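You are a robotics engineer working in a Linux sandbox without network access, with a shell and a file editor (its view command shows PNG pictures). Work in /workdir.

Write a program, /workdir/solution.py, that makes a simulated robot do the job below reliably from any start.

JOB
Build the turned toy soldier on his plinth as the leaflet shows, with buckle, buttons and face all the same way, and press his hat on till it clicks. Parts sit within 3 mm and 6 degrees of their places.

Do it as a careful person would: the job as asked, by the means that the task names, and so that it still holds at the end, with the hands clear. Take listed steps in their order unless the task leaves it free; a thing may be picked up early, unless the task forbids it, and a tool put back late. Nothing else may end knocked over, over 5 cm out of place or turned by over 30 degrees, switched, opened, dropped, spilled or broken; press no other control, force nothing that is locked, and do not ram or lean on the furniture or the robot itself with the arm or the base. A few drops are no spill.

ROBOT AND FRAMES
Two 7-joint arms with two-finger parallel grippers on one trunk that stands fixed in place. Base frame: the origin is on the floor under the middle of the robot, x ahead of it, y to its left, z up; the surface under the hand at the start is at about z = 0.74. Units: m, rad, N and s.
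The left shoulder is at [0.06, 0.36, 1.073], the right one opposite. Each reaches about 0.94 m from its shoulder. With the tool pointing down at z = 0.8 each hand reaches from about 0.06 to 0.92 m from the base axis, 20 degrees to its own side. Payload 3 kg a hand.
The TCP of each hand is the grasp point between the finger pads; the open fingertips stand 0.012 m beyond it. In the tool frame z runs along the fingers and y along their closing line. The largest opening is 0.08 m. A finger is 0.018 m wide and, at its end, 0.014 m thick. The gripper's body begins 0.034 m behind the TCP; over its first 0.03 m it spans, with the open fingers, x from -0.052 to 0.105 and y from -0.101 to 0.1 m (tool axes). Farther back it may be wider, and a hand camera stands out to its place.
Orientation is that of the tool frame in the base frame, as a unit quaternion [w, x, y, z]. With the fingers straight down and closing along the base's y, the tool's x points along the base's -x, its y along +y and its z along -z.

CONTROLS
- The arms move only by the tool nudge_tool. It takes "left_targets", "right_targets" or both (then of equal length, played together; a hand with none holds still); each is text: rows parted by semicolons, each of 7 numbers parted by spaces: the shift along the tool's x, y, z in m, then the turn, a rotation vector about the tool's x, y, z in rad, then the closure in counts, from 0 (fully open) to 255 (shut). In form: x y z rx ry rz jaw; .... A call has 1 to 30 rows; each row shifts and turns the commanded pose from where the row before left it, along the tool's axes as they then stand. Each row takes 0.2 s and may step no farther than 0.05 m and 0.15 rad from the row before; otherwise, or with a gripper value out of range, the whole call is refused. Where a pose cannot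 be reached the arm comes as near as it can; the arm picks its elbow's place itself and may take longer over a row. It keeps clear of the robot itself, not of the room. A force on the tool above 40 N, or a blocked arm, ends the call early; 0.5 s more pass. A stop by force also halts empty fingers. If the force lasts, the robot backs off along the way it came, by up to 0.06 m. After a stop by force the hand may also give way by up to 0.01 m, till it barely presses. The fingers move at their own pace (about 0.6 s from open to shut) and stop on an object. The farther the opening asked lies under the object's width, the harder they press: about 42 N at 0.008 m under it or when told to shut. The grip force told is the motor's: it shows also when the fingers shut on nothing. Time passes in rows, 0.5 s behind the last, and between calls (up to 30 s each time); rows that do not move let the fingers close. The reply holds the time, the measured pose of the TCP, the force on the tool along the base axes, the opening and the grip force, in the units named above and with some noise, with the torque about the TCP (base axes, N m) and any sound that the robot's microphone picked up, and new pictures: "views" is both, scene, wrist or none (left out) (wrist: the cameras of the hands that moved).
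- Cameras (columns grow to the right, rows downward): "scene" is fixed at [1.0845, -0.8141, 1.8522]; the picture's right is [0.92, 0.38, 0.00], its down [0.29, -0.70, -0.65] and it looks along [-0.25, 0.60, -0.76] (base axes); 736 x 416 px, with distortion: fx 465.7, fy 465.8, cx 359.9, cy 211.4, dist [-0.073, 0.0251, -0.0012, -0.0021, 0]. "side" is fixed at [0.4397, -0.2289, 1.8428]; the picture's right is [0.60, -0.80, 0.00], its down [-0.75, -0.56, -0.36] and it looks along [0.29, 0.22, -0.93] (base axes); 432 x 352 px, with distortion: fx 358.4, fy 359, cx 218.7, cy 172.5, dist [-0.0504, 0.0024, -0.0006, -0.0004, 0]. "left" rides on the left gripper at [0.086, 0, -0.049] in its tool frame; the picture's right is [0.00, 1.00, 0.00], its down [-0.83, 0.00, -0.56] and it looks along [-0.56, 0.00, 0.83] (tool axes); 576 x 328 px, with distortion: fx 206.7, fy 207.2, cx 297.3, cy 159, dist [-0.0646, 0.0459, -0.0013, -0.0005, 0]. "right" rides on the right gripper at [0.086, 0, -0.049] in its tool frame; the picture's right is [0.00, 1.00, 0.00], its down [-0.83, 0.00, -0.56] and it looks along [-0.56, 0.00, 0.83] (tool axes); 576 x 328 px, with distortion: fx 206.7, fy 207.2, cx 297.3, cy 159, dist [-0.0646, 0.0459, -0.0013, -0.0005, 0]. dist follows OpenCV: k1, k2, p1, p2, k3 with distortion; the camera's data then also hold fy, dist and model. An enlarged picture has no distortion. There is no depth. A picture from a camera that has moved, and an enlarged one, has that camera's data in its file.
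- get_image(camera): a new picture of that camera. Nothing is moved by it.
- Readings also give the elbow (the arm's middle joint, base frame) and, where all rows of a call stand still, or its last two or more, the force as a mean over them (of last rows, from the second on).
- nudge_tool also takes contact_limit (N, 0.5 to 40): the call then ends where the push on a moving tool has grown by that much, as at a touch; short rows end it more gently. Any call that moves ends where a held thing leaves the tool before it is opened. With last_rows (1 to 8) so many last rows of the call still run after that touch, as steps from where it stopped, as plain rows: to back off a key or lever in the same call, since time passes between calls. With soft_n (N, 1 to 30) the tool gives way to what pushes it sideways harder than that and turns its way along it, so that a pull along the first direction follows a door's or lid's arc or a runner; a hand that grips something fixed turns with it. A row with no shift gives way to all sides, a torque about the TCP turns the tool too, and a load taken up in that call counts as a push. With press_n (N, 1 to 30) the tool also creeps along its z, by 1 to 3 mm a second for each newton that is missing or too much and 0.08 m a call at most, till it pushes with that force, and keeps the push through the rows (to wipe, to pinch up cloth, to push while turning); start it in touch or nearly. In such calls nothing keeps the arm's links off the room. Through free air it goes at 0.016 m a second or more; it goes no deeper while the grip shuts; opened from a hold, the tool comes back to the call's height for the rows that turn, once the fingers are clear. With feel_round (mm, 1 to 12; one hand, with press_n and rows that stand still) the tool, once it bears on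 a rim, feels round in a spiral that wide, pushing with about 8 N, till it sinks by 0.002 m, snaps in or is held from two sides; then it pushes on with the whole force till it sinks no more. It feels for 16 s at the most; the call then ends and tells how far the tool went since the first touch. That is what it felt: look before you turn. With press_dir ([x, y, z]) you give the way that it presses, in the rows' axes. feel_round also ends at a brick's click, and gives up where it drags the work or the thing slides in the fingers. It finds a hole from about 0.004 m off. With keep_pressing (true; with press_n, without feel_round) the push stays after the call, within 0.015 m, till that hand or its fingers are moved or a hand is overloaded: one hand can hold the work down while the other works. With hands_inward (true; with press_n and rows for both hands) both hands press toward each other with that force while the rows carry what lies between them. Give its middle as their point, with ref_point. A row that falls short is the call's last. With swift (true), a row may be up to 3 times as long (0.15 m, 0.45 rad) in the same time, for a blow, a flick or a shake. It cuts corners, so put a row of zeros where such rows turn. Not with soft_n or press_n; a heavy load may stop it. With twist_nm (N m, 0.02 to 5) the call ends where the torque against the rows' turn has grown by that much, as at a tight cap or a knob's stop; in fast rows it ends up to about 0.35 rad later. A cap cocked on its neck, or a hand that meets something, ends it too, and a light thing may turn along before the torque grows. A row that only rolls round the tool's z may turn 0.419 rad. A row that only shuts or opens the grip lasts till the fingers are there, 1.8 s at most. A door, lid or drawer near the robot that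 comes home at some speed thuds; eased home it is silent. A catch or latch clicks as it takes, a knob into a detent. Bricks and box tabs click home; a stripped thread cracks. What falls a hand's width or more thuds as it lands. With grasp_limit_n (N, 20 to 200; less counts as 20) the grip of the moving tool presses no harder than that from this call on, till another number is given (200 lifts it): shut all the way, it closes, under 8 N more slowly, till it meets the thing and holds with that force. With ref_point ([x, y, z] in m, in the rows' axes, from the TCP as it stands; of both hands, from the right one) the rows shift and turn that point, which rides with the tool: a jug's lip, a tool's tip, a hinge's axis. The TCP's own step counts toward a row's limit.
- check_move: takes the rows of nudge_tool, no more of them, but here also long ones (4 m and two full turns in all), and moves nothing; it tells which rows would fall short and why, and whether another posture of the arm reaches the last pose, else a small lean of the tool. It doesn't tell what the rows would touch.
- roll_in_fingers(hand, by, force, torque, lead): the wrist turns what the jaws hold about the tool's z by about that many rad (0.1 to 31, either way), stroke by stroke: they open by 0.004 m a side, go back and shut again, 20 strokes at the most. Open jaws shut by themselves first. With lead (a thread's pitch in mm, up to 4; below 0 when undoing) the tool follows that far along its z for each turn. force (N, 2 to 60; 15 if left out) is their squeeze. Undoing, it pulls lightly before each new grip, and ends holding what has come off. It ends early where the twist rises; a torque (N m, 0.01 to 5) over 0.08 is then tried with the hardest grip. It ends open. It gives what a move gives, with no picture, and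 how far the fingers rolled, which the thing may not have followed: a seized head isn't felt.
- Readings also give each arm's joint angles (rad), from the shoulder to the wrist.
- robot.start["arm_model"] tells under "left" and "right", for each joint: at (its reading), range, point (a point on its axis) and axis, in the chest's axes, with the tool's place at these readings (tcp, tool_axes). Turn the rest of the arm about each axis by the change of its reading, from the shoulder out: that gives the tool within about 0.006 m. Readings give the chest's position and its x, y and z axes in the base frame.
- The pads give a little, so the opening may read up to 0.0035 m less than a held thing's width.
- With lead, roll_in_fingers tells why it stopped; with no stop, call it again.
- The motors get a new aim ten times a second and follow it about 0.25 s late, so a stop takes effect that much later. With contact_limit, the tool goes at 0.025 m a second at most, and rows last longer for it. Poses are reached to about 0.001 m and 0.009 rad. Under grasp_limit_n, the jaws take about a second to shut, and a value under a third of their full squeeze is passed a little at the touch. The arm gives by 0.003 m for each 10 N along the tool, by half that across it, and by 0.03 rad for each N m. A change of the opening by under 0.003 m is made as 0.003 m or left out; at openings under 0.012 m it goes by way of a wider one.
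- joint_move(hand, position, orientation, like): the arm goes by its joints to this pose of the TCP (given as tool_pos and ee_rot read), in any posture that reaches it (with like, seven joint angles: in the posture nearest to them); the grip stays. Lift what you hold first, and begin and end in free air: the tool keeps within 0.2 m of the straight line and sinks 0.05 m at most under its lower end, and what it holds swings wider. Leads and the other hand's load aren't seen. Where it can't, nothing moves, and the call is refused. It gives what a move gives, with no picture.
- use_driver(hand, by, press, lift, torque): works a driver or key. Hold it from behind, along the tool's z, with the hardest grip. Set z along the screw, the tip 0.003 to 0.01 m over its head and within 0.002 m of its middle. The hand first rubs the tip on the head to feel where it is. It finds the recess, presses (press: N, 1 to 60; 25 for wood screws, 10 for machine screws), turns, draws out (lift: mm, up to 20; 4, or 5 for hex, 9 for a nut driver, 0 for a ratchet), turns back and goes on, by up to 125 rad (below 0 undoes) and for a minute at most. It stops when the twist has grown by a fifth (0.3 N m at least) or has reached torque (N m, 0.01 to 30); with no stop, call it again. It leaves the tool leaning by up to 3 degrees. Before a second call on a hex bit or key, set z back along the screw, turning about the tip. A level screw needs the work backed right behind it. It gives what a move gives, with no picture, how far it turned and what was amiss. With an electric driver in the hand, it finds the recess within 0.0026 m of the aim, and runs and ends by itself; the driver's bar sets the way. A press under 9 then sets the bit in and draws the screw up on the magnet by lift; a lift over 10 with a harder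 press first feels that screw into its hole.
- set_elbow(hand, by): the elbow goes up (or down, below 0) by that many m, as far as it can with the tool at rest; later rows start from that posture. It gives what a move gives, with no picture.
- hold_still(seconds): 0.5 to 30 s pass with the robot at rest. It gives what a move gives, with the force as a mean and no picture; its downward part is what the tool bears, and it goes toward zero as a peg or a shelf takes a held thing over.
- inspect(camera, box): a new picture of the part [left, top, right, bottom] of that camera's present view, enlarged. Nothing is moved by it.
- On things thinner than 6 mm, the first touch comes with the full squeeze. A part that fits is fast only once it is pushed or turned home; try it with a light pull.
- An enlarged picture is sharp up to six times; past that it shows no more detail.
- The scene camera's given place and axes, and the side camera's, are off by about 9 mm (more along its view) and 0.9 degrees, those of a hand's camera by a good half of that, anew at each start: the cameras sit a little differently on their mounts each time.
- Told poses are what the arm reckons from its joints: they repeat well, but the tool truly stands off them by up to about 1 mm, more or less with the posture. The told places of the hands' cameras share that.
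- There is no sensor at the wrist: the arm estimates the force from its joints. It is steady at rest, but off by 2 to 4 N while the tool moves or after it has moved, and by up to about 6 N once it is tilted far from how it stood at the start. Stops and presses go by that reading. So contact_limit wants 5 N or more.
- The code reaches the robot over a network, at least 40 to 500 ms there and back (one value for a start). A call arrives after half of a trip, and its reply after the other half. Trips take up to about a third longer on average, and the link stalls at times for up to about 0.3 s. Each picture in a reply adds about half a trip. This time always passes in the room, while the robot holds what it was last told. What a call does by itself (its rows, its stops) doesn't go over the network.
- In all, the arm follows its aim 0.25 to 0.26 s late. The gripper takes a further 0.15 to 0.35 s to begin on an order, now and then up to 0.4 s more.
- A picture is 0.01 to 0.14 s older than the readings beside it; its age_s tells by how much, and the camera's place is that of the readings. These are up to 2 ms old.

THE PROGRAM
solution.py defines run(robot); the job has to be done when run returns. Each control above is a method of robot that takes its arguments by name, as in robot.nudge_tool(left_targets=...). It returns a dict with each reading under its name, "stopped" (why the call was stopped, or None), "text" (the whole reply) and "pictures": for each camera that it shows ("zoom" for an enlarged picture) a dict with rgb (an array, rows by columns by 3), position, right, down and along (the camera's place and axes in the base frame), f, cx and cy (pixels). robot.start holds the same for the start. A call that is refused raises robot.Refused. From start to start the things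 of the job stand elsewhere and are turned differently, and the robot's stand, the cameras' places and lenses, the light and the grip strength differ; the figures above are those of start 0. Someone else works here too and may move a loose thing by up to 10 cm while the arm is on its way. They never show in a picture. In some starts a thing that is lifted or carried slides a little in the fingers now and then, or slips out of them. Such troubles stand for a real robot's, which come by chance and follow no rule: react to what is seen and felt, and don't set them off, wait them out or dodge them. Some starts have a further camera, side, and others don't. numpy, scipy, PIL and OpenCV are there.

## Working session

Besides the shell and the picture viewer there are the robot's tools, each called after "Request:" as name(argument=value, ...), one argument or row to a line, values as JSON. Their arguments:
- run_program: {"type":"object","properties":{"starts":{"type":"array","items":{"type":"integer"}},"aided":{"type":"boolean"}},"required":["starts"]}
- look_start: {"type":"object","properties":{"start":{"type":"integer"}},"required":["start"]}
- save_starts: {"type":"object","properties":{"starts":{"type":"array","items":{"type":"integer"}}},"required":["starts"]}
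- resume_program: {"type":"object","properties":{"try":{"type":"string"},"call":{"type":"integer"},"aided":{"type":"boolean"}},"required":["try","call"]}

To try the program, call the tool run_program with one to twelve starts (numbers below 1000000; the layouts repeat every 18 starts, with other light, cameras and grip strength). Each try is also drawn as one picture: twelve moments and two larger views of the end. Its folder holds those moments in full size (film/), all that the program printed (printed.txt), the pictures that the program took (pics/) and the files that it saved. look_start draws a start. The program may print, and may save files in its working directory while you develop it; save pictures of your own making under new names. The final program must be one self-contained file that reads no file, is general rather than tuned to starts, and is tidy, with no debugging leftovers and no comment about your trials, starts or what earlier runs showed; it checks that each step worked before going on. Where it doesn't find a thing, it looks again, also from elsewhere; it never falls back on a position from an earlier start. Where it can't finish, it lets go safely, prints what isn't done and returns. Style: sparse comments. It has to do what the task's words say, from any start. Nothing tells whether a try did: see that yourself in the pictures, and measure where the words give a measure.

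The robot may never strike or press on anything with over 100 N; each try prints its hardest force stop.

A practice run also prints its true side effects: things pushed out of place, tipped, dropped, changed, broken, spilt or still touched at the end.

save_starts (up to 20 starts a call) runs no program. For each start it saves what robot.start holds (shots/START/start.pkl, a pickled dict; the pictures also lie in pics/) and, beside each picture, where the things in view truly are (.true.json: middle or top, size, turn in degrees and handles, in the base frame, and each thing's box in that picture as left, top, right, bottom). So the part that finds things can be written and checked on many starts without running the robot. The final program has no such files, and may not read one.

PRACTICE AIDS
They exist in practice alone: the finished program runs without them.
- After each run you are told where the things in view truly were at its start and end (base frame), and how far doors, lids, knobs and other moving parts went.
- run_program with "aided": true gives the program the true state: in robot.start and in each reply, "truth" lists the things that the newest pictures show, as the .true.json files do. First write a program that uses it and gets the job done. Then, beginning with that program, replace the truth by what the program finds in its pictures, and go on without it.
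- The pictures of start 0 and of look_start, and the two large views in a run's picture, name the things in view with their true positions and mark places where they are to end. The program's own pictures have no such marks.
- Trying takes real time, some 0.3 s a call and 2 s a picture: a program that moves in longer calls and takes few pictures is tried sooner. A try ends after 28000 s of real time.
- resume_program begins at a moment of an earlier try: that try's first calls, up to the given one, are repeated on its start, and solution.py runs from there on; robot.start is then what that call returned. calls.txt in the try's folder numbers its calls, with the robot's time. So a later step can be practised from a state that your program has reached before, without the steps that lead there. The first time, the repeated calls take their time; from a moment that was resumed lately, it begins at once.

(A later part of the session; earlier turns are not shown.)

View /workdir/v/a.png

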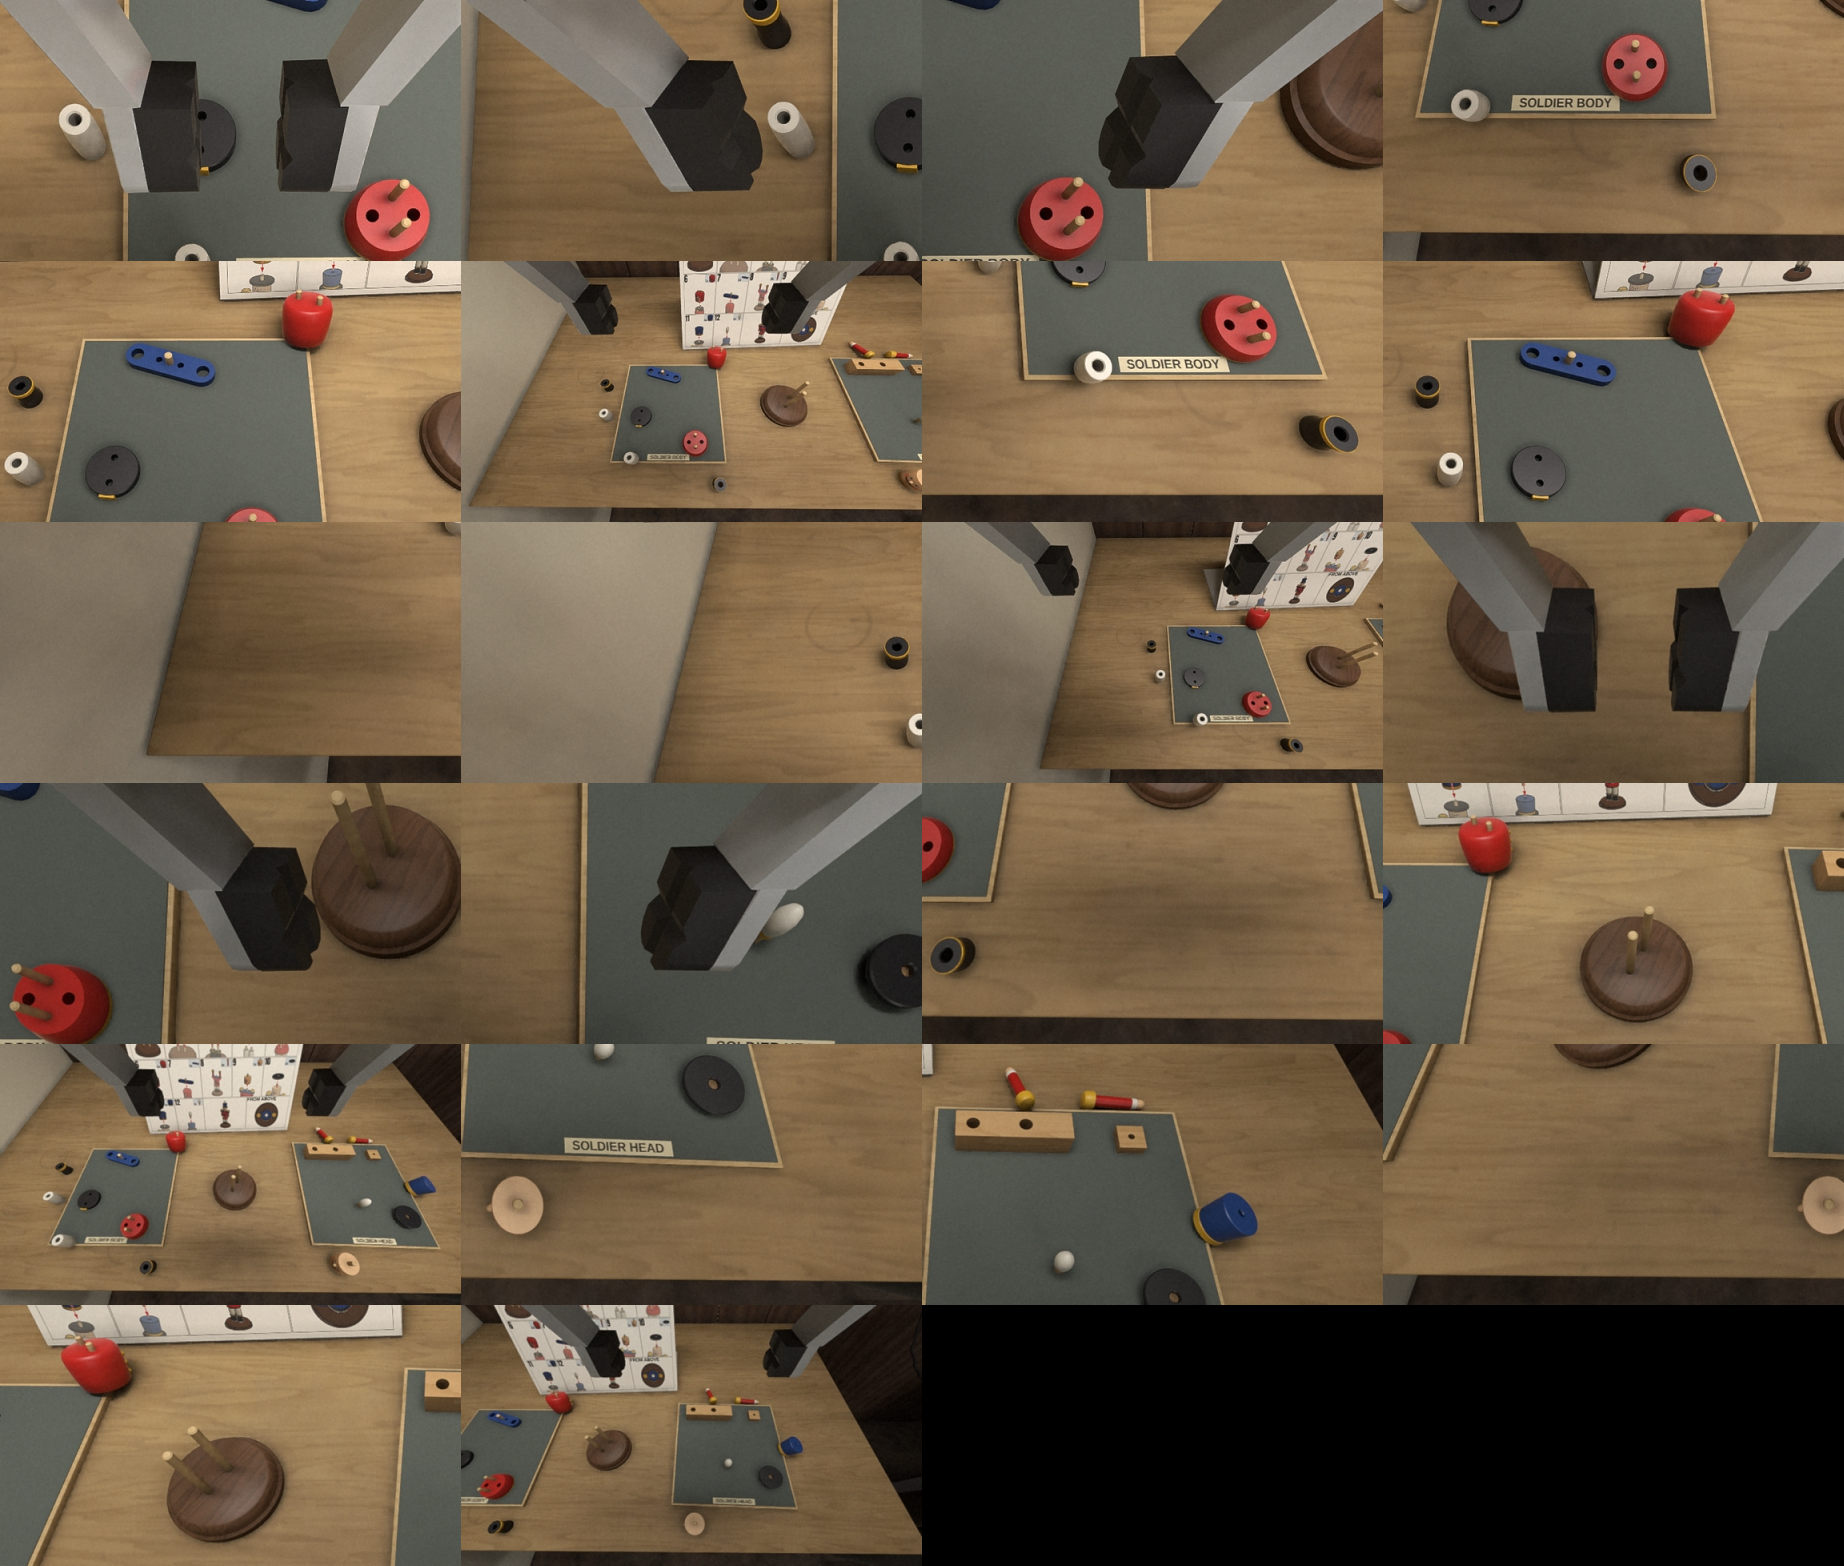

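Request:
run_program(
  starts=[19,20,21,23,24,25,26,27,29,30,31,32],
)

```text
start 19: the program ran to its end; ended at 32 s after 37 calls; force stops 0; side effects: none; picture: runs/012_start19/film.png
truly, at the start (base frame, m): dowelled plinth middle [0.744, -0.025, 0.787], turned -84.0 degrees; boot middle [0.582, 0.156, 0.762], turned -99.0 degrees; trouser leg middle [0.736, 0.334, 0.766], turned 140.0 degrees; boot middle [0.644, 0.244, 0.762], turned -95.0 degrees; trouser leg middle [0.671, 0.41, 0.751], turned 178.0 degrees; coat skirt middle [0.72, 0.191, 0.768], turned -83.0 degrees; belt middle [0.83, 0.404, 0.744], turned -110.0 degrees; buttoned chest middle [0.91, 0.269, 0.765], turned -32.0 degrees; shoulder yoke middle [0.743, 0.262, 0.76], turned 5.0 degrees; arm middle [0.92, -0.285, 0.748], turned -138.0 degrees; arm middle [0.942, -0.425, 0.748], turned -169.0 degrees; painted head middle [0.647, -0.251, 0.774], turned -57.0 degrees; hat brim middle [0.665, -0.393, 0.759], turned -90.0 degrees; plume middle [0.818, -0.466, 0.759], turned 93.0 degrees; tall hat middle [0.761, -0.429, 0.766], turned -41.0 degrees; soldier body board middle [0.721, 0.261, 0.744], turned -95.0 degrees
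truly, at the end (base frame, m): dowelled plinth middle [0.744, -0.025, 0.787], turned -84.0 degrees; boot middle [0.582, 0.156, 0.762], turned -99.0 degrees; trouser leg middle [0.736, 0.334, 0.766], turned 140.0 degrees; boot middle [0.644, 0.244, 0.762], turned -95.0 degrees; trouser leg middle [0.671, 0.41, 0.751], turned 178.0 degrees; coat skirt middle [0.72, 0.191, 0.768], turned -83.0 degrees; belt middle [0.83, 0.404, 0.744], turned -110.0 degrees; buttoned chest middle [0.91, 0.269, 0.765], turned -32.0 degrees; shoulder yoke middle [0.743, 0.262, 0.76], turned 5.0 degrees; arm middle [0.92, -0.285, 0.748], turned -138.0 degrees; arm middle [0.942, -0.425, 0.748], turned -169.0 degrees; painted head middle [0.647, -0.251, 0.774], turned -57.0 degrees; hat brim middle [0.665, -0.393, 0.759], turned -90.0 degrees; plume middle [0.818, -0.466, 0.759], turned 93.0 degrees; tall hat middle [0.761, -0.429, 0.766], turned -41.0 degrees; soldier body board middle [0.721, 0.261, 0.744], turned -95.0 degrees

start 20: the program ran to its end; ended at 33 s after 37 calls; force stops 0; side effects: none; picture: runs/012_start20/film.png
truly, at the start (base frame, m): dowelled plinth middle [0.724, -0.02, 0.787], turned -90.0 degrees; boot middle [0.641, 0.154, 0.762], turned -63.0 degrees; trouser leg middle [0.767, 0.341, 0.766], turned 116.0 degrees; boot middle [0.637, 0.235, 0.762], turned 149.0 degrees; trouser leg middle [0.638, 0.421, 0.757], turned -114.0 degrees; coat skirt middle [0.727, 0.163, 0.768], turned -87.0 degrees; belt middle [0.758, 0.273, 0.753], turned -115.0 degrees; buttoned chest middle [0.904, 0.244, 0.765], turned -95.0 degrees; shoulder yoke middle [0.855, 0.354, 0.76], turned -163.0 degrees; arm middle [0.93, -0.306, 0.748],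 turned -122.0 degrees; arm middle [0.857, -0.184, 0.755], turned -167.0 degrees; painted head middle [0.611, -0.177, 0.774], turned -41.0 degrees; hat brim middle [0.665, -0.393, 0.759], turned -90.0 degrees; plume middle [0.753, -0.327, 0.768], turned 81.0 degrees; tall hat middle [0.777, -0.377, 0.766], turned -114.0 degrees; soldier body board middle [0.74, 0.253, 0.744], turned -90.0 degrees
truly, at the end (base frame, m): dowelled plinth middle [0.724, -0.02, 0.787], turned -90.0 degrees; boot middle [0.641, 0.154, 0.762], turned -63.0 degrees; trouser leg middle [0.767, 0.341, 0.766], turned 116.0 degrees; boot middle [0.637, 0.235, 0.762], turned 149.0 degrees; trouser leg middle [0.638, 0.421, 0.757], turned -114.0 degrees; coat skirt middle [0.727, 0.163, 0.768], turned -87.0 degrees; belt middle [0.758, 0.273, 0.753], turned -115.0 degrees; buttoned chest middle [0.904, 0.244, 0.765], turned -95.0 degrees; shoulder yoke middle [0.855, 0.354, 0.76], turned -163.0 degrees; arm middle [0.93, -0.306, 0.748], turned -122.0 degrees; arm middle [0.857, -0.184, 0.755], turned -167.0 degrees; painted head middle [0.611, -0.177, 0.774], turned -41.0 degrees; hat brim middle [0.665, -0.393, 0.759], turned -90.0 degrees; plume middle [0.753, -0.327, 0.768], turned 81.0 degrees; tall hat middle [0.777, -0.377, 0.766], turned -114.0 degrees

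start 21: the program ran to its end; ended at 31 s after 37 calls; force stops 0; side effects: none; picture: runs/012_start21/film.png
truly, at the start (base frame, m): dowelled plinth middle [0.732, -0.019, 0.787], turned -50.0 degrees; boot middle [0.606, 0.31, 0.762], turned -165.0 degrees; trouser leg middle [0.846, 0.258, 0.766], turned 65.0 degrees; boot middle [0.59, 0.39, 0.751], turned -98.0 degrees; trouser leg middle [0.864, 0.418, 0.751], turned -15.0 degrees; coat skirt middle [0.593, 0.1, 0.759], turned -123.0 degrees; belt middle [0.743, 0.396, 0.753], turned 110.0 degrees; buttoned chest middle [0.79, 0.163, 0.774], turned 57.0 degrees; shoulder yoke middle [0.8, 0.332, 0.76], turned -104.0 degrees; arm middle [0.869, -0.293, 0.757], turned 6.0 degrees; arm middle [0.904, -0.195, 0.748], turned -156.0 degrees; painted head middle [0.574, -0.361, 0.765], turned -40.0 degrees; hat brim middle [0.665, -0.393, 0.759], turned -90.0 degrees; plume middle [0.789, -0.321, 0.768], turned 169.0 degrees; tall hat middle [0.843, -0.426, 0.766], turned 23.0 degrees; soldier body board middle [0.73, 0.295, 0.744], turned -106.0 degrees
truly, at the end (base frame, m): dowelled plinth middle [0.732, -0.019, 0.787], turned -50.0 degrees; boot middle [0.606, 0.31, 0.762], turned -165.0 degrees; trouser leg middle [0.846, 0.258, 0.766], turned 65.0 degrees; boot middle [0.59, 0.39, 0.751], turned -98.0 degrees; trouser leg middle [0.864, 0.418, 0.751], turned -15.0 degrees; coat skirt middle [0.593, 0.1, 0.759], turned -123.0 degrees; belt middle [0.743, 0.396, 0.753], turned 110.0 degrees; buttoned chest middle [0.79, 0.163, 0.774], turned 57.0 degrees; shoulder yoke middle [0.8, 0.332, 0.76], turned -104.0 degrees; arm middle [0.869, -0.293, 0.757], turned 6.0 degrees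; arm middle [0.904, -0.195, 0.748], turned -156.0 degrees; painted head middle [0.574, -0.361, 0.765], turned -40.0 degrees; hat brim middle [0.665, -0.393, 0.759], turned -90.0 degrees; plume middle [0.789, -0.321, 0.768], turned 169.0 degrees; tall hat middle [0.843, -0.426, 0.766], turned 23.0 degrees

start 23: the program ran to its end; ended at 34 s after 37 calls; force stops 0; side effects: none; picture: runs/012_start23/film.png
truly, at the start (base frame, m): dowelled plinth middle [0.707, -0.02, 0.787], turned 158.0 degrees; boot middle [0.574, 0.195, 0.753], turned -12.0 degrees; trouser leg middle [0.861, 0.303, 0.766], turned -107.0 degrees; boot middle [0.624, 0.337, 0.762], turned 93.0 degrees; trouser leg middle [0.635, 0.397, 0.757], turned -94.0 degrees; coat skirt middle [0.6, 0.115, 0.765], turned 114.0 degrees; belt middle [0.758, 0.323, 0.753], turned -118.0 degrees; buttoned chest middle [0.827, 0.196, 0.774], turned 3.0 degrees; shoulder yoke middle [0.864, 0.399, 0.751], turned -153.0 degrees; arm middle [0.889, -0.33, 0.755], turned -79.0 degrees; arm middle [0.897, -0.371, 0.753], turned -122.0 degrees; painted head middle [0.566, -0.2, 0.765], turned 33.0 degrees; hat brim middle [0.674, -0.39, 0.759], turned -88.0 degrees; plume middle [0.787, -0.43, 0.768], turned 28.0 degrees; tall hat middle [0.787, -0.298, 0.766], turned 169.0 degrees; soldier head board middle [0.746, -0.303, 0.758], turned -88.0 degrees
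truly, at the end (base frame, m): dowelled plinth middle [0.707, -0.02, 0.787], turned 158.0 degrees; boot middle [0.574, 0.195, 0.753], turned -12.0 degrees; trouser leg middle [0.861, 0.303, 0.766], turned -107.0 degrees; boot middle [0.624, 0.337, 0.762], turned 93.0 degrees; trouser leg middle [0.635, 0.397, 0.757], turned -94.0 degrees; coat skirt middle [0.6, 0.115, 0.765], turned 114.0 degrees; belt middle [0.758, 0.323, 0.753], turned -118.0 degrees; buttoned chest middle [0.827, 0.196, 0.774], turned 3.0 degrees; shoulder yoke middle [0.864, 0.399, 0.751], turned -153.0 degrees; arm middle [0.889, -0.33, 0.755], turned -79.0 degrees; arm middle [0.897, -0.371, 0.753], turned -122.0 degrees; painted head middle [0.566, -0.2, 0.765], turned 33.0 degrees; hat brim middle [0.674, -0.39, 0.759], turned -88.0 degrees; plume middle [0.787, -0.43, 0.768], turned 28.0 degrees; tall hat middle [0.787, -0.298, 0.766], turned 169.0 degrees

start 24: the program ran to its end; ended at 30 s after 37 calls; force stops 0; side effects: none; picture: runs/012_start24/film.png
truly, at the start (base frame, m): dowelled plinth middle [0.73, -0.081, 0.787], turned 126.0 degrees; boot middle [0.577, 0.147, 0.751], turned 94.0 degrees; trouser leg middle [0.774, 0.28, 0.766], turned 35.0 degrees; boot middle [0.644, 0.356, 0.753], turned -74.0 degrees; trouser leg middle [0.859, 0.244, 0.766], turned 1.0 degrees; coat skirt middle [0.652, 0.083, 0.768], turned -60.0 degrees; belt middle [0.743, 0.359, 0.744], turned 114.0 degrees; buttoned chest middle [0.862, 0.057, 0.77], turned -111.0 degrees; shoulder yoke middle [0.869, 0.341, 0.758], turned 94.0 degrees; arm middle [0.785, -0.256, 0.758], turned -150.0 degrees; arm middle [0.873, -0.246, 0.758], turned -178.0 degrees;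 painted head middle [0.687, -0.314, 0.774], turned -88.0 degrees; hat brim middle [0.683, -0.437, 0.759], turned -86.0 degrees; plume middle [0.71, -0.51, 0.759], turned -72.0 degrees; tall hat middle [0.755, -0.395, 0.766], turned 136.0 degrees; soldier body board middle [0.74, 0.203, 0.744], turned -90.0 degrees
truly, at the end (base frame, m): dowelled plinth middle [0.73, -0.081, 0.787], turned 126.0 degrees; boot middle [0.577, 0.147, 0.751], turned 94.0 degrees; trouser leg middle [0.774, 0.28, 0.766], turned 35.0 degrees; boot middle [0.644, 0.356, 0.753], turned -74.0 degrees; trouser leg middle [0.859, 0.244, 0.766], turned 1.0 degrees; coat skirt middle [0.652, 0.083, 0.768], turned -60.0 degrees; belt middle [0.743, 0.359, 0.744], turned 114.0 degrees; buttoned chest middle [0.862, 0.057, 0.77], turned -111.0 degrees; shoulder yoke middle [0.869, 0.341, 0.758], turned 94.0 degrees; arm middle [0.785, -0.256, 0.758], turned -150.0 degrees; arm middle [0.873, -0.246, 0.758], turned -178.0 degrees; painted head middle [0.687, -0.314, 0.774], turned -88.0 degrees; hat brim middle [0.683, -0.437, 0.759], turned -86.0 degrees; plume middle [0.71, -0.51, 0.759], turned -72.0 degrees; tall hat middle [0.755, -0.395, 0.766], turned 136.0 degrees

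start 25: the program ran to its end; ended at 35 s after 36 calls; force stops 0; side effects: none; picture: runs/012_start25/film.png
truly, at the start (base frame, m): dowelled plinth middle [0.672, -0.037, 0.787], turned -156.0 degrees; boot middle [0.575, 0.382, 0.753], turned 3.0 degrees; trouser leg middle [0.644, 0.297, 0.766], turned -121.0 degrees; boot middle [0.757, 0.414, 0.751], turned 167.0 degrees; trouser leg middle [0.752, 0.309, 0.766], turned -108.0 degrees; coat skirt middle [0.607, 0.217, 0.767], turned -168.0 degrees; belt middle [0.682, 0.396, 0.752], turned -82.0 degrees; buttoned chest middle [0.85, 0.11, 0.771], turned -140.0 degrees; shoulder yoke middle [0.863, 0.301, 0.76], turned -178.0 degrees; arm middle [0.908, -0.303, 0.748], turned 140.0 degrees; arm middle [0.828, -0.185, 0.757], turned -71.0 degrees; painted head middle [0.609, -0.226, 0.774], turned -123.0 degrees; hat brim middle [0.665, -0.393, 0.759], turned -90.0 degrees; plume middle [0.801, -0.461, 0.759], turned 161.0 degrees; tall hat middle [0.778, -0.362, 0.766], turned 97.0 degrees; soldier body board middle [0.747, 0.26, 0.744], turned -94.0 degrees
truly, at the end (base frame, m): dowelled plinth middle [0.672, -0.037, 0.787], turned -156.0 degrees; boot middle [0.575, 0.382, 0.753], turned 3.0 degrees; trouser leg middle [0.644, 0.297, 0.766], turned -121.0 degrees; boot middle [0.757, 0.414, 0.751], turned 167.0 degrees; trouser leg middle [0.752, 0.309, 0.766], turned -108.0 degrees; coat skirt middle [0.607, 0.217, 0.767], turned -168.0 degrees; belt middle [0.682, 0.396, 0.752], turned -82.0 degrees; buttoned chest middle [0.85, 0.11, 0.771], turned -140.0 degrees; shoulder yoke middle [0.863, 0.301, 0.76], turned -178.0 degrees; arm middle [0.908, -0.303, 0.748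], turned 140.0 degrees; arm middle [0.828, -0.185, 0.757], turned -71.0 degrees; painted head middle [0.609, -0.226, 0.774], turned -123.0 degrees; hat brim middle [0.665, -0.393, 0.759], turned -90.0 degrees; plume middle [0.801, -0.461, 0.759], turned 161.0 degrees; tall hat middle [0.778, -0.362, 0.766], turned 97.0 degrees

start 26: the program ran to its end; ended at 30 s after 37 calls; force stops 0; side effects: none; picture: runs/012_start26/film.png
truly, at the start (base frame, m): dowelled plinth middle [0.646, 0.037, 0.787], turned 161.0 degrees; boot middle [0.567, 0.331, 0.753], turned 170.0 degrees; trouser leg middle [0.627, 0.475, 0.757], turned 178.0 degrees; boot middle [0.78, 0.455, 0.751], turned -178.0 degrees; trouser leg middle [0.747, 0.453, 0.751], turned -2.0 degrees; coat skirt middle [0.758, 0.189, 0.768], turned 19.0 degrees; belt middle [0.646, 0.313, 0.753], turned 140.0 degrees; buttoned chest middle [0.857, 0.16, 0.772], turned 67.0 degrees; shoulder yoke middle [0.865, 0.413, 0.76], turned -177.0 degrees; arm middle [0.882, -0.217, 0.754], turned 105.0 degrees; arm middle [0.887, -0.35, 0.756], turned -57.0 degrees; painted head middle [0.675, -0.189, 0.774], turned -170.0 degrees; hat brim middle [0.684, -0.38, 0.759], turned -78.0 degrees; plume middle [0.73, -0.268, 0.768], turned -149.0 degrees; tall hat middle [0.654, -0.312, 0.766], turned 7.0 degrees; soldier head board middle [0.74, -0.282, 0.758], turned -78.0 degrees
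truly, at the end (base frame, m): dowelled plinth middle [0.646, 0.037, 0.787], turned 161.0 degrees; boot middle [0.567, 0.331, 0.753], turned 170.0 degrees; trouser leg middle [0.627, 0.475, 0.757], turned 178.0 degrees; boot middle [0.78, 0.455, 0.751], turned -178.0 degrees; trouser leg middle [0.747, 0.453, 0.751], turned -2.0 degrees; coat skirt middle [0.758, 0.189, 0.768], turned 19.0 degrees; belt middle [0.646, 0.313, 0.753], turned 140.0 degrees; buttoned chest middle [0.857, 0.16, 0.772], turned 67.0 degrees; shoulder yoke middle [0.865, 0.413, 0.76], turned -177.0 degrees; arm middle [0.882, -0.217, 0.754], turned 105.0 degrees; arm middle [0.887, -0.35, 0.756], turned -57.0 degrees; painted head middle [0.675, -0.189, 0.774], turned -170.0 degrees; hat brim middle [0.684, -0.38, 0.759], turned -78.0 degrees; plume middle [0.73, -0.268, 0.768], turned -149.0 degrees; tall hat middle [0.654, -0.312, 0.766], turned 7.0 degrees

start 27: the program crashed; ended at 0 s after 0 calls; force stops 0; side effects: none; picture: runs/012_start27/film.png
truly, at the start (base frame, m): dowelled plinth middle [0.76, 0.068, 0.787], turned -28.0 degrees; boot middle [0.578, 0.413, 0.753], turned 68.0 degrees; trouser leg middle [0.632, 0.453, 0.766], turned -15.0 degrees; boot middle [0.714, 0.383, 0.762], turned 45.0 degrees; trouser leg middle [0.787, 0.507, 0.757], turned -113.0 degrees; coat skirt middle [0.75, 0.245, 0.768], turned 139.0 degrees; belt middle [0.648, 0.375, 0.753], turned 113.0 degrees; buttoned chest middle [0.863, 0.234, 0.774], turned 139.0 degrees; shoulder yoke middle [0.866, 0.388, 0.76], turned -59.0 degrees; arm middle [0.925, -0.215, 0.748], turned -160.0 degrees; arm middle [0.788, -0.072, 0.748], turned -72.0 degrees; painted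 head middle [0.633, -0.274, 0.774], turned 122.0 degrees; hat brim middle [0.661, -0.341, 0.759], turned -81.0 degrees; plume middle [0.737, -0.349, 0.768], turned -150.0 degrees; tall hat middle [0.745, -0.249, 0.766], turned 54.0 degrees; soldier head board middle [0.721, -0.245, 0.758], turned -81.0 degrees
truly, at the end (base frame, m): dowelled plinth middle [0.76, 0.068, 0.787], turned -28.0 degrees; boot middle [0.578, 0.413, 0.753], turned 68.0 degrees; trouser leg middle [0.632, 0.453, 0.766], turned -15.0 degrees; boot middle [0.714, 0.383, 0.762], turned 45.0 degrees; trouser leg middle [0.787, 0.507, 0.757], turned -113.0 degrees; coat skirt middle [0.75, 0.245, 0.768], turned 139.0 degrees; belt middle [0.648, 0.375, 0.753], turned 113.0 degrees; buttoned chest middle [0.863, 0.234, 0.774], turned 139.0 degrees; shoulder yoke middle [0.866, 0.388, 0.76], turned -59.0 degrees; arm middle [0.925, -0.215, 0.748], turned -160.0 degrees; arm middle [0.788, -0.072, 0.748], turned -72.0 degrees; painted head middle [0.633, -0.274, 0.774], turned 122.0 degrees; hat brim middle [0.661, -0.341, 0.759], turned -81.0 degrees; plume middle [0.737, -0.349, 0.768], turned -150.0 degrees; tall hat middle [0.745, -0.249, 0.766], turned 54.0 degrees; soldier head board middle [0.721, -0.245, 0.758], turned -81.0 degrees
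Traceback (most recent call last):
  File "solution.py", line 671, in run
    H[name].travel(pose([0.4,sg*0.33,1.05],DOWN))
    ~~~~~~~~~~~~~~^^^^^^^^^^^^^^^^^^^^^^^^^^^^^^^
  File "solution.py", line 612, in travel
    for stop in self.route(q):
                ~~~~~~~~~~^^^
  File "solution.py", line 604, in route
    raise Trouble(f"no clear way for the {self.name} arm")
<run_path>.Trouble: no clear way for the left arm

start 29: the program ran to its end; ended at 45 s after 37 calls; force stops 0; side effects: none; picture: runs/012_start29/film.png
truly, at the start (base frame, m): dowelled plinth middle [0.674, -0.077, 0.787], turned -53.0 degrees; boot middle [0.576, 0.126, 0.751], turned -89.0 degrees; trouser leg middle [0.738, 0.34, 0.751], turned 171.0 degrees; boot middle [0.639, 0.371, 0.753], turned -163.0 degrees; trouser leg middle [0.67, 0.24, 0.766], turned 14.0 degrees; coat skirt middle [0.7, 0.098, 0.768], turned 108.0 degrees; belt middle [0.614, 0.252, 0.753], turned -92.0 degrees; buttoned chest middle [0.844, 0.133, 0.774], turned -105.0 degrees; shoulder yoke middle [0.858, 0.234, 0.76], turned -107.0 degrees; arm middle [0.794, -0.217, 0.754], turned 20.0 degrees; arm middle [0.779, -0.299, 0.757], turned -93.0 degrees; painted head middle [0.584, -0.382, 0.77], turned -98.0 degrees; hat brim middle [0.665, -0.443, 0.759], turned -90.0 degrees; plume middle [0.768, -0.382, 0.768], turned -7.0 degrees; tall hat middle [0.694, -0.515, 0.757], turned -90.0 degrees; soldier body board middle [0.73, 0.193, 0.744], turned -93.0 degrees
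truly, at the end (base frame, m): dowelled plinth middle [0.674, -0.077, 0.787], turned -53.0 degrees; boot middle [0.576, 0.126, 0.751], turned -89.0 degrees; trouser leg middle [0.738, 0.34, 0.751], turned 171.0 degrees; boot middle [0.639, 0.371, 0.753], turned -163.0 degrees; trouser leg middle [0.67, 0.24, 0.766], turned 14.0 degrees; coat skirt middle [0.7, 0.098, 0.768], turned 108.0 degrees; belt middle [0.614, 0.252, 0.753], turned -92.0 degrees; buttoned chest middle [0.844, 0.133, 0.774], turned -105.0 degrees; shoulder yoke middle [0.858, 0.234, 0.76], turned -107.0 degrees; arm middle [0.794, -0.217, 0.754], turned 20.0 degrees; arm middle [0.779, -0.299, 0.757], turned -93.0 degrees; painted head middle [0.584, -0.382, 0.77], turned -98.0 degrees; hat brim middle [0.665, -0.443, 0.759], turned -90.0 degrees; plume middle [0.768, -0.382, 0.768], turned -7.0 degrees; tall hat middle [0.694, -0.515, 0.757], turned -90.0 degrees

start 30: the program ran to its end; ended at 33 s after 37 calls; force stops 0; side effects: none; picture: runs/012_start30/film.png
truly, at the start (base frame, m): dowelled plinth middle [0.637, 0.05, 0.787], turned 178.0 degrees; boot middle [0.77, 0.279, 0.762], turned 28.0 degrees; trouser leg middle [0.823, 0.504, 0.757], turned 168.0 degrees; boot middle [0.74, 0.424, 0.762], turned 109.0 degrees; trouser leg middle [0.719, 0.338, 0.766], turned -70.0 degrees; coat skirt middle [0.612, 0.316, 0.765], turned -85.0 degrees; belt middle [0.613, 0.504, 0.744], turned -90.0 degrees; buttoned chest middle [0.867, 0.223, 0.774], turned -169.0 degrees; shoulder yoke middle [0.73, 0.519, 0.751], turned -41.0 degrees; arm middle [0.918, -0.326, 0.749], turned -24.0 degrees; arm middle [0.89, -0.238, 0.754], turned 46.0 degrees;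 painted head middle [0.626, -0.124, 0.774], turned -139.0 degrees; hat brim middle [0.665, -0.293, 0.759], turned -90.0 degrees; plume middle [0.841, -0.328, 0.768], turned -120.0 degrees; tall hat middle [0.771, -0.364, 0.757], turned -157.0 degrees
truly, at the end (base frame, m): dowelled plinth middle [0.637, 0.05, 0.787], turned 178.0 degrees; boot middle [0.77, 0.279, 0.762], turned 28.0 degrees; trouser leg middle [0.823, 0.504, 0.757], turned 168.0 degrees; boot middle [0.74, 0.424, 0.762], turned 109.0 degrees; trouser leg middle [0.719, 0.338, 0.766], turned -70.0 degrees; coat skirt middle [0.612, 0.316, 0.765], turned -85.0 degrees; belt middle [0.613, 0.504, 0.744], turned -90.0 degrees; buttoned chest middle [0.867, 0.223, 0.774], turned -169.0 degrees; shoulder yoke middle [0.73, 0.519, 0.751], turned -41.0 degrees; arm middle [0.918, -0.326, 0.749], turned -24.0 degrees; arm middle [0.89, -0.238, 0.754], turned 46.0 degrees; painted head middle [0.626, -0.124, 0.774], turned -139.0 degrees; hat brim middle [0.665, -0.293, 0.759], turned -90.0 degrees; plume middle [0.841, -0.328, 0.768], turned -120.0 degrees; tall hat middle [0.771, -0.364, 0.757], turned -157.0 degrees

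start 31: the program ran to its end; ended at 35 s after 37 calls; force stops 0; side effects: none; picture: runs/012_start31/film.png
truly, at the start (base frame, m): dowelled plinth middle [0.743, -0.012, 0.787], turned 180.0 degrees; boot middle [0.654, 0.134, 0.762], turned -139.0 degrees; trouser leg middle [0.714, 0.405, 0.751], turned -179.0 degrees; boot middle [0.767, 0.404, 0.753], turned 12.0 degrees; trouser leg middle [0.647, 0.228, 0.766], turned 149.0 degrees; coat skirt middle [0.576, 0.216, 0.759], turned 86.0 degrees; belt middle [0.629, 0.396, 0.75], turned -121.0 degrees; buttoned chest middle [0.799, 0.194, 0.774], turned -132.0 degrees; shoulder yoke middle [0.865, 0.303, 0.76], turned -16.0 degrees; arm middle [0.917, -0.27, 0.749], turned 76.0 degrees; arm middle [0.867, -0.156, 0.749], turned 87.0 degrees; painted head middle [0.568, -0.2, 0.765], turned 83.0 degrees; hat brim middle [0.665, -0.393, 0.759], turned -90.0 degrees; plume middle [0.669, -0.322, 0.768], turned 33.0 degrees; tall hat middle [0.759, -0.416, 0.766], turned 143.0 degrees; soldier head board middle [0.74, -0.308, 0.758], turned -90.0 degrees
truly, at the end (base frame, m): dowelled plinth middle [0.743, -0.012, 0.787], turned 180.0 degrees; boot middle [0.654, 0.134, 0.762], turned -139.0 degrees; trouser leg middle [0.714, 0.405, 0.751], turned -179.0 degrees; boot middle [0.767, 0.404, 0.753], turned 12.0 degrees; trouser leg middle [0.647, 0.228, 0.766], turned 149.0 degrees; coat skirt middle [0.576, 0.216, 0.759], turned 86.0 degrees; belt middle [0.629, 0.396, 0.75], turned -121.0 degrees; buttoned chest middle [0.799, 0.194, 0.774], turned -132.0 degrees; shoulder yoke middle [0.865, 0.303, 0.76], turned -16.0 degrees; arm middle [0.917, -0.27, 0.749], turned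 76.0 degrees; arm middle [0.867, -0.156, 0.749], turned 87.0 degrees; painted head middle [0.568, -0.2, 0.765], turned 83.0 degrees; hat brim middle [0.665, -0.393, 0.759], turned -90.0 degrees; plume middle [0.669, -0.322, 0.768], turned 33.0 degrees; tall hat middle [0.759, -0.416, 0.766], turned 143.0 degrees

start 32: the program ran to its end; ended at 50 s after 36 calls; force stops 0; side effects: none; picture: runs/012_start32/film.png
truly, at the start (base frame, m): dowelled plinth middle [0.703, 0.0, 0.787], turned -109.0 degrees; boot middle [0.612, 0.113, 0.753], turned 117.0 degrees; trouser leg middle [0.66, 0.363, 0.766], turned -84.0 degrees; boot middle [0.632, 0.286, 0.762], turned 171.0 degrees; trouser leg middle [0.726, 0.392, 0.766], turned -116.0 degrees; coat skirt middle [0.73, 0.131, 0.765], turned 112.0 degrees; belt middle [0.699, 0.264, 0.753], turned 33.0 degrees; buttoned chest middle [0.867, 0.188, 0.774], turned -80.0 degrees; shoulder yoke middle [0.858, 0.291, 0.76], turned 30.0 degrees; arm middle [0.844, -0.193, 0.757], turned 80.0 degrees; arm middle [0.923, -0.423, 0.752], turned 75.0 degrees; painted head middle [0.57, -0.163, 0.765], turned 152.0 degrees; hat brim middle [0.675, -0.393, 0.759], turned -94.0 degrees; plume middle [0.757, -0.368, 0.768], turned -131.0 degrees; tall hat middle [0.7, -0.322, 0.766], turned 168.0 degrees; soldier body board middle [0.752, 0.272, 0.744], turned -94.0 degrees
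truly, at the end (base frame, m): dowelled plinth middle [0.703, 0.0, 0.787], turned -109.0 degrees; boot middle [0.612, 0.113, 0.753], turned 117.0 degrees; trouser leg middle [0.66, 0.363, 0.766], turned -84.0 degrees; boot middle [0.632, 0.286, 0.762], turned 171.0 degrees; trouser leg middle [0.726, 0.392, 0.766], turned -116.0 degrees; coat skirt middle [0.73, 0.131, 0.765], turned 112.0 degrees; belt middle [0.699, 0.264, 0.753], turned 33.0 degrees; buttoned chest middle [0.867, 0.188, 0.774], turned -80.0 degrees; shoulder yoke middle [0.858, 0.291, 0.76], turned 30.0 degrees; arm middle [0.844, -0.193, 0.757], turned 80.0 degrees; arm middle [0.923, -0.423, 0.752], turned 75.0 degrees; painted head middle [0.57, -0.163, 0.765], turned 152.0 degrees; hat brim middle [0.675, -0.393, 0.759], turned -94.0 degrees; plume middle [0.757, -0.368, 0.768], turned -131.0 degrees; tall hat middle [0.7, -0.322, 0.766], turned 168.0 degrees
```

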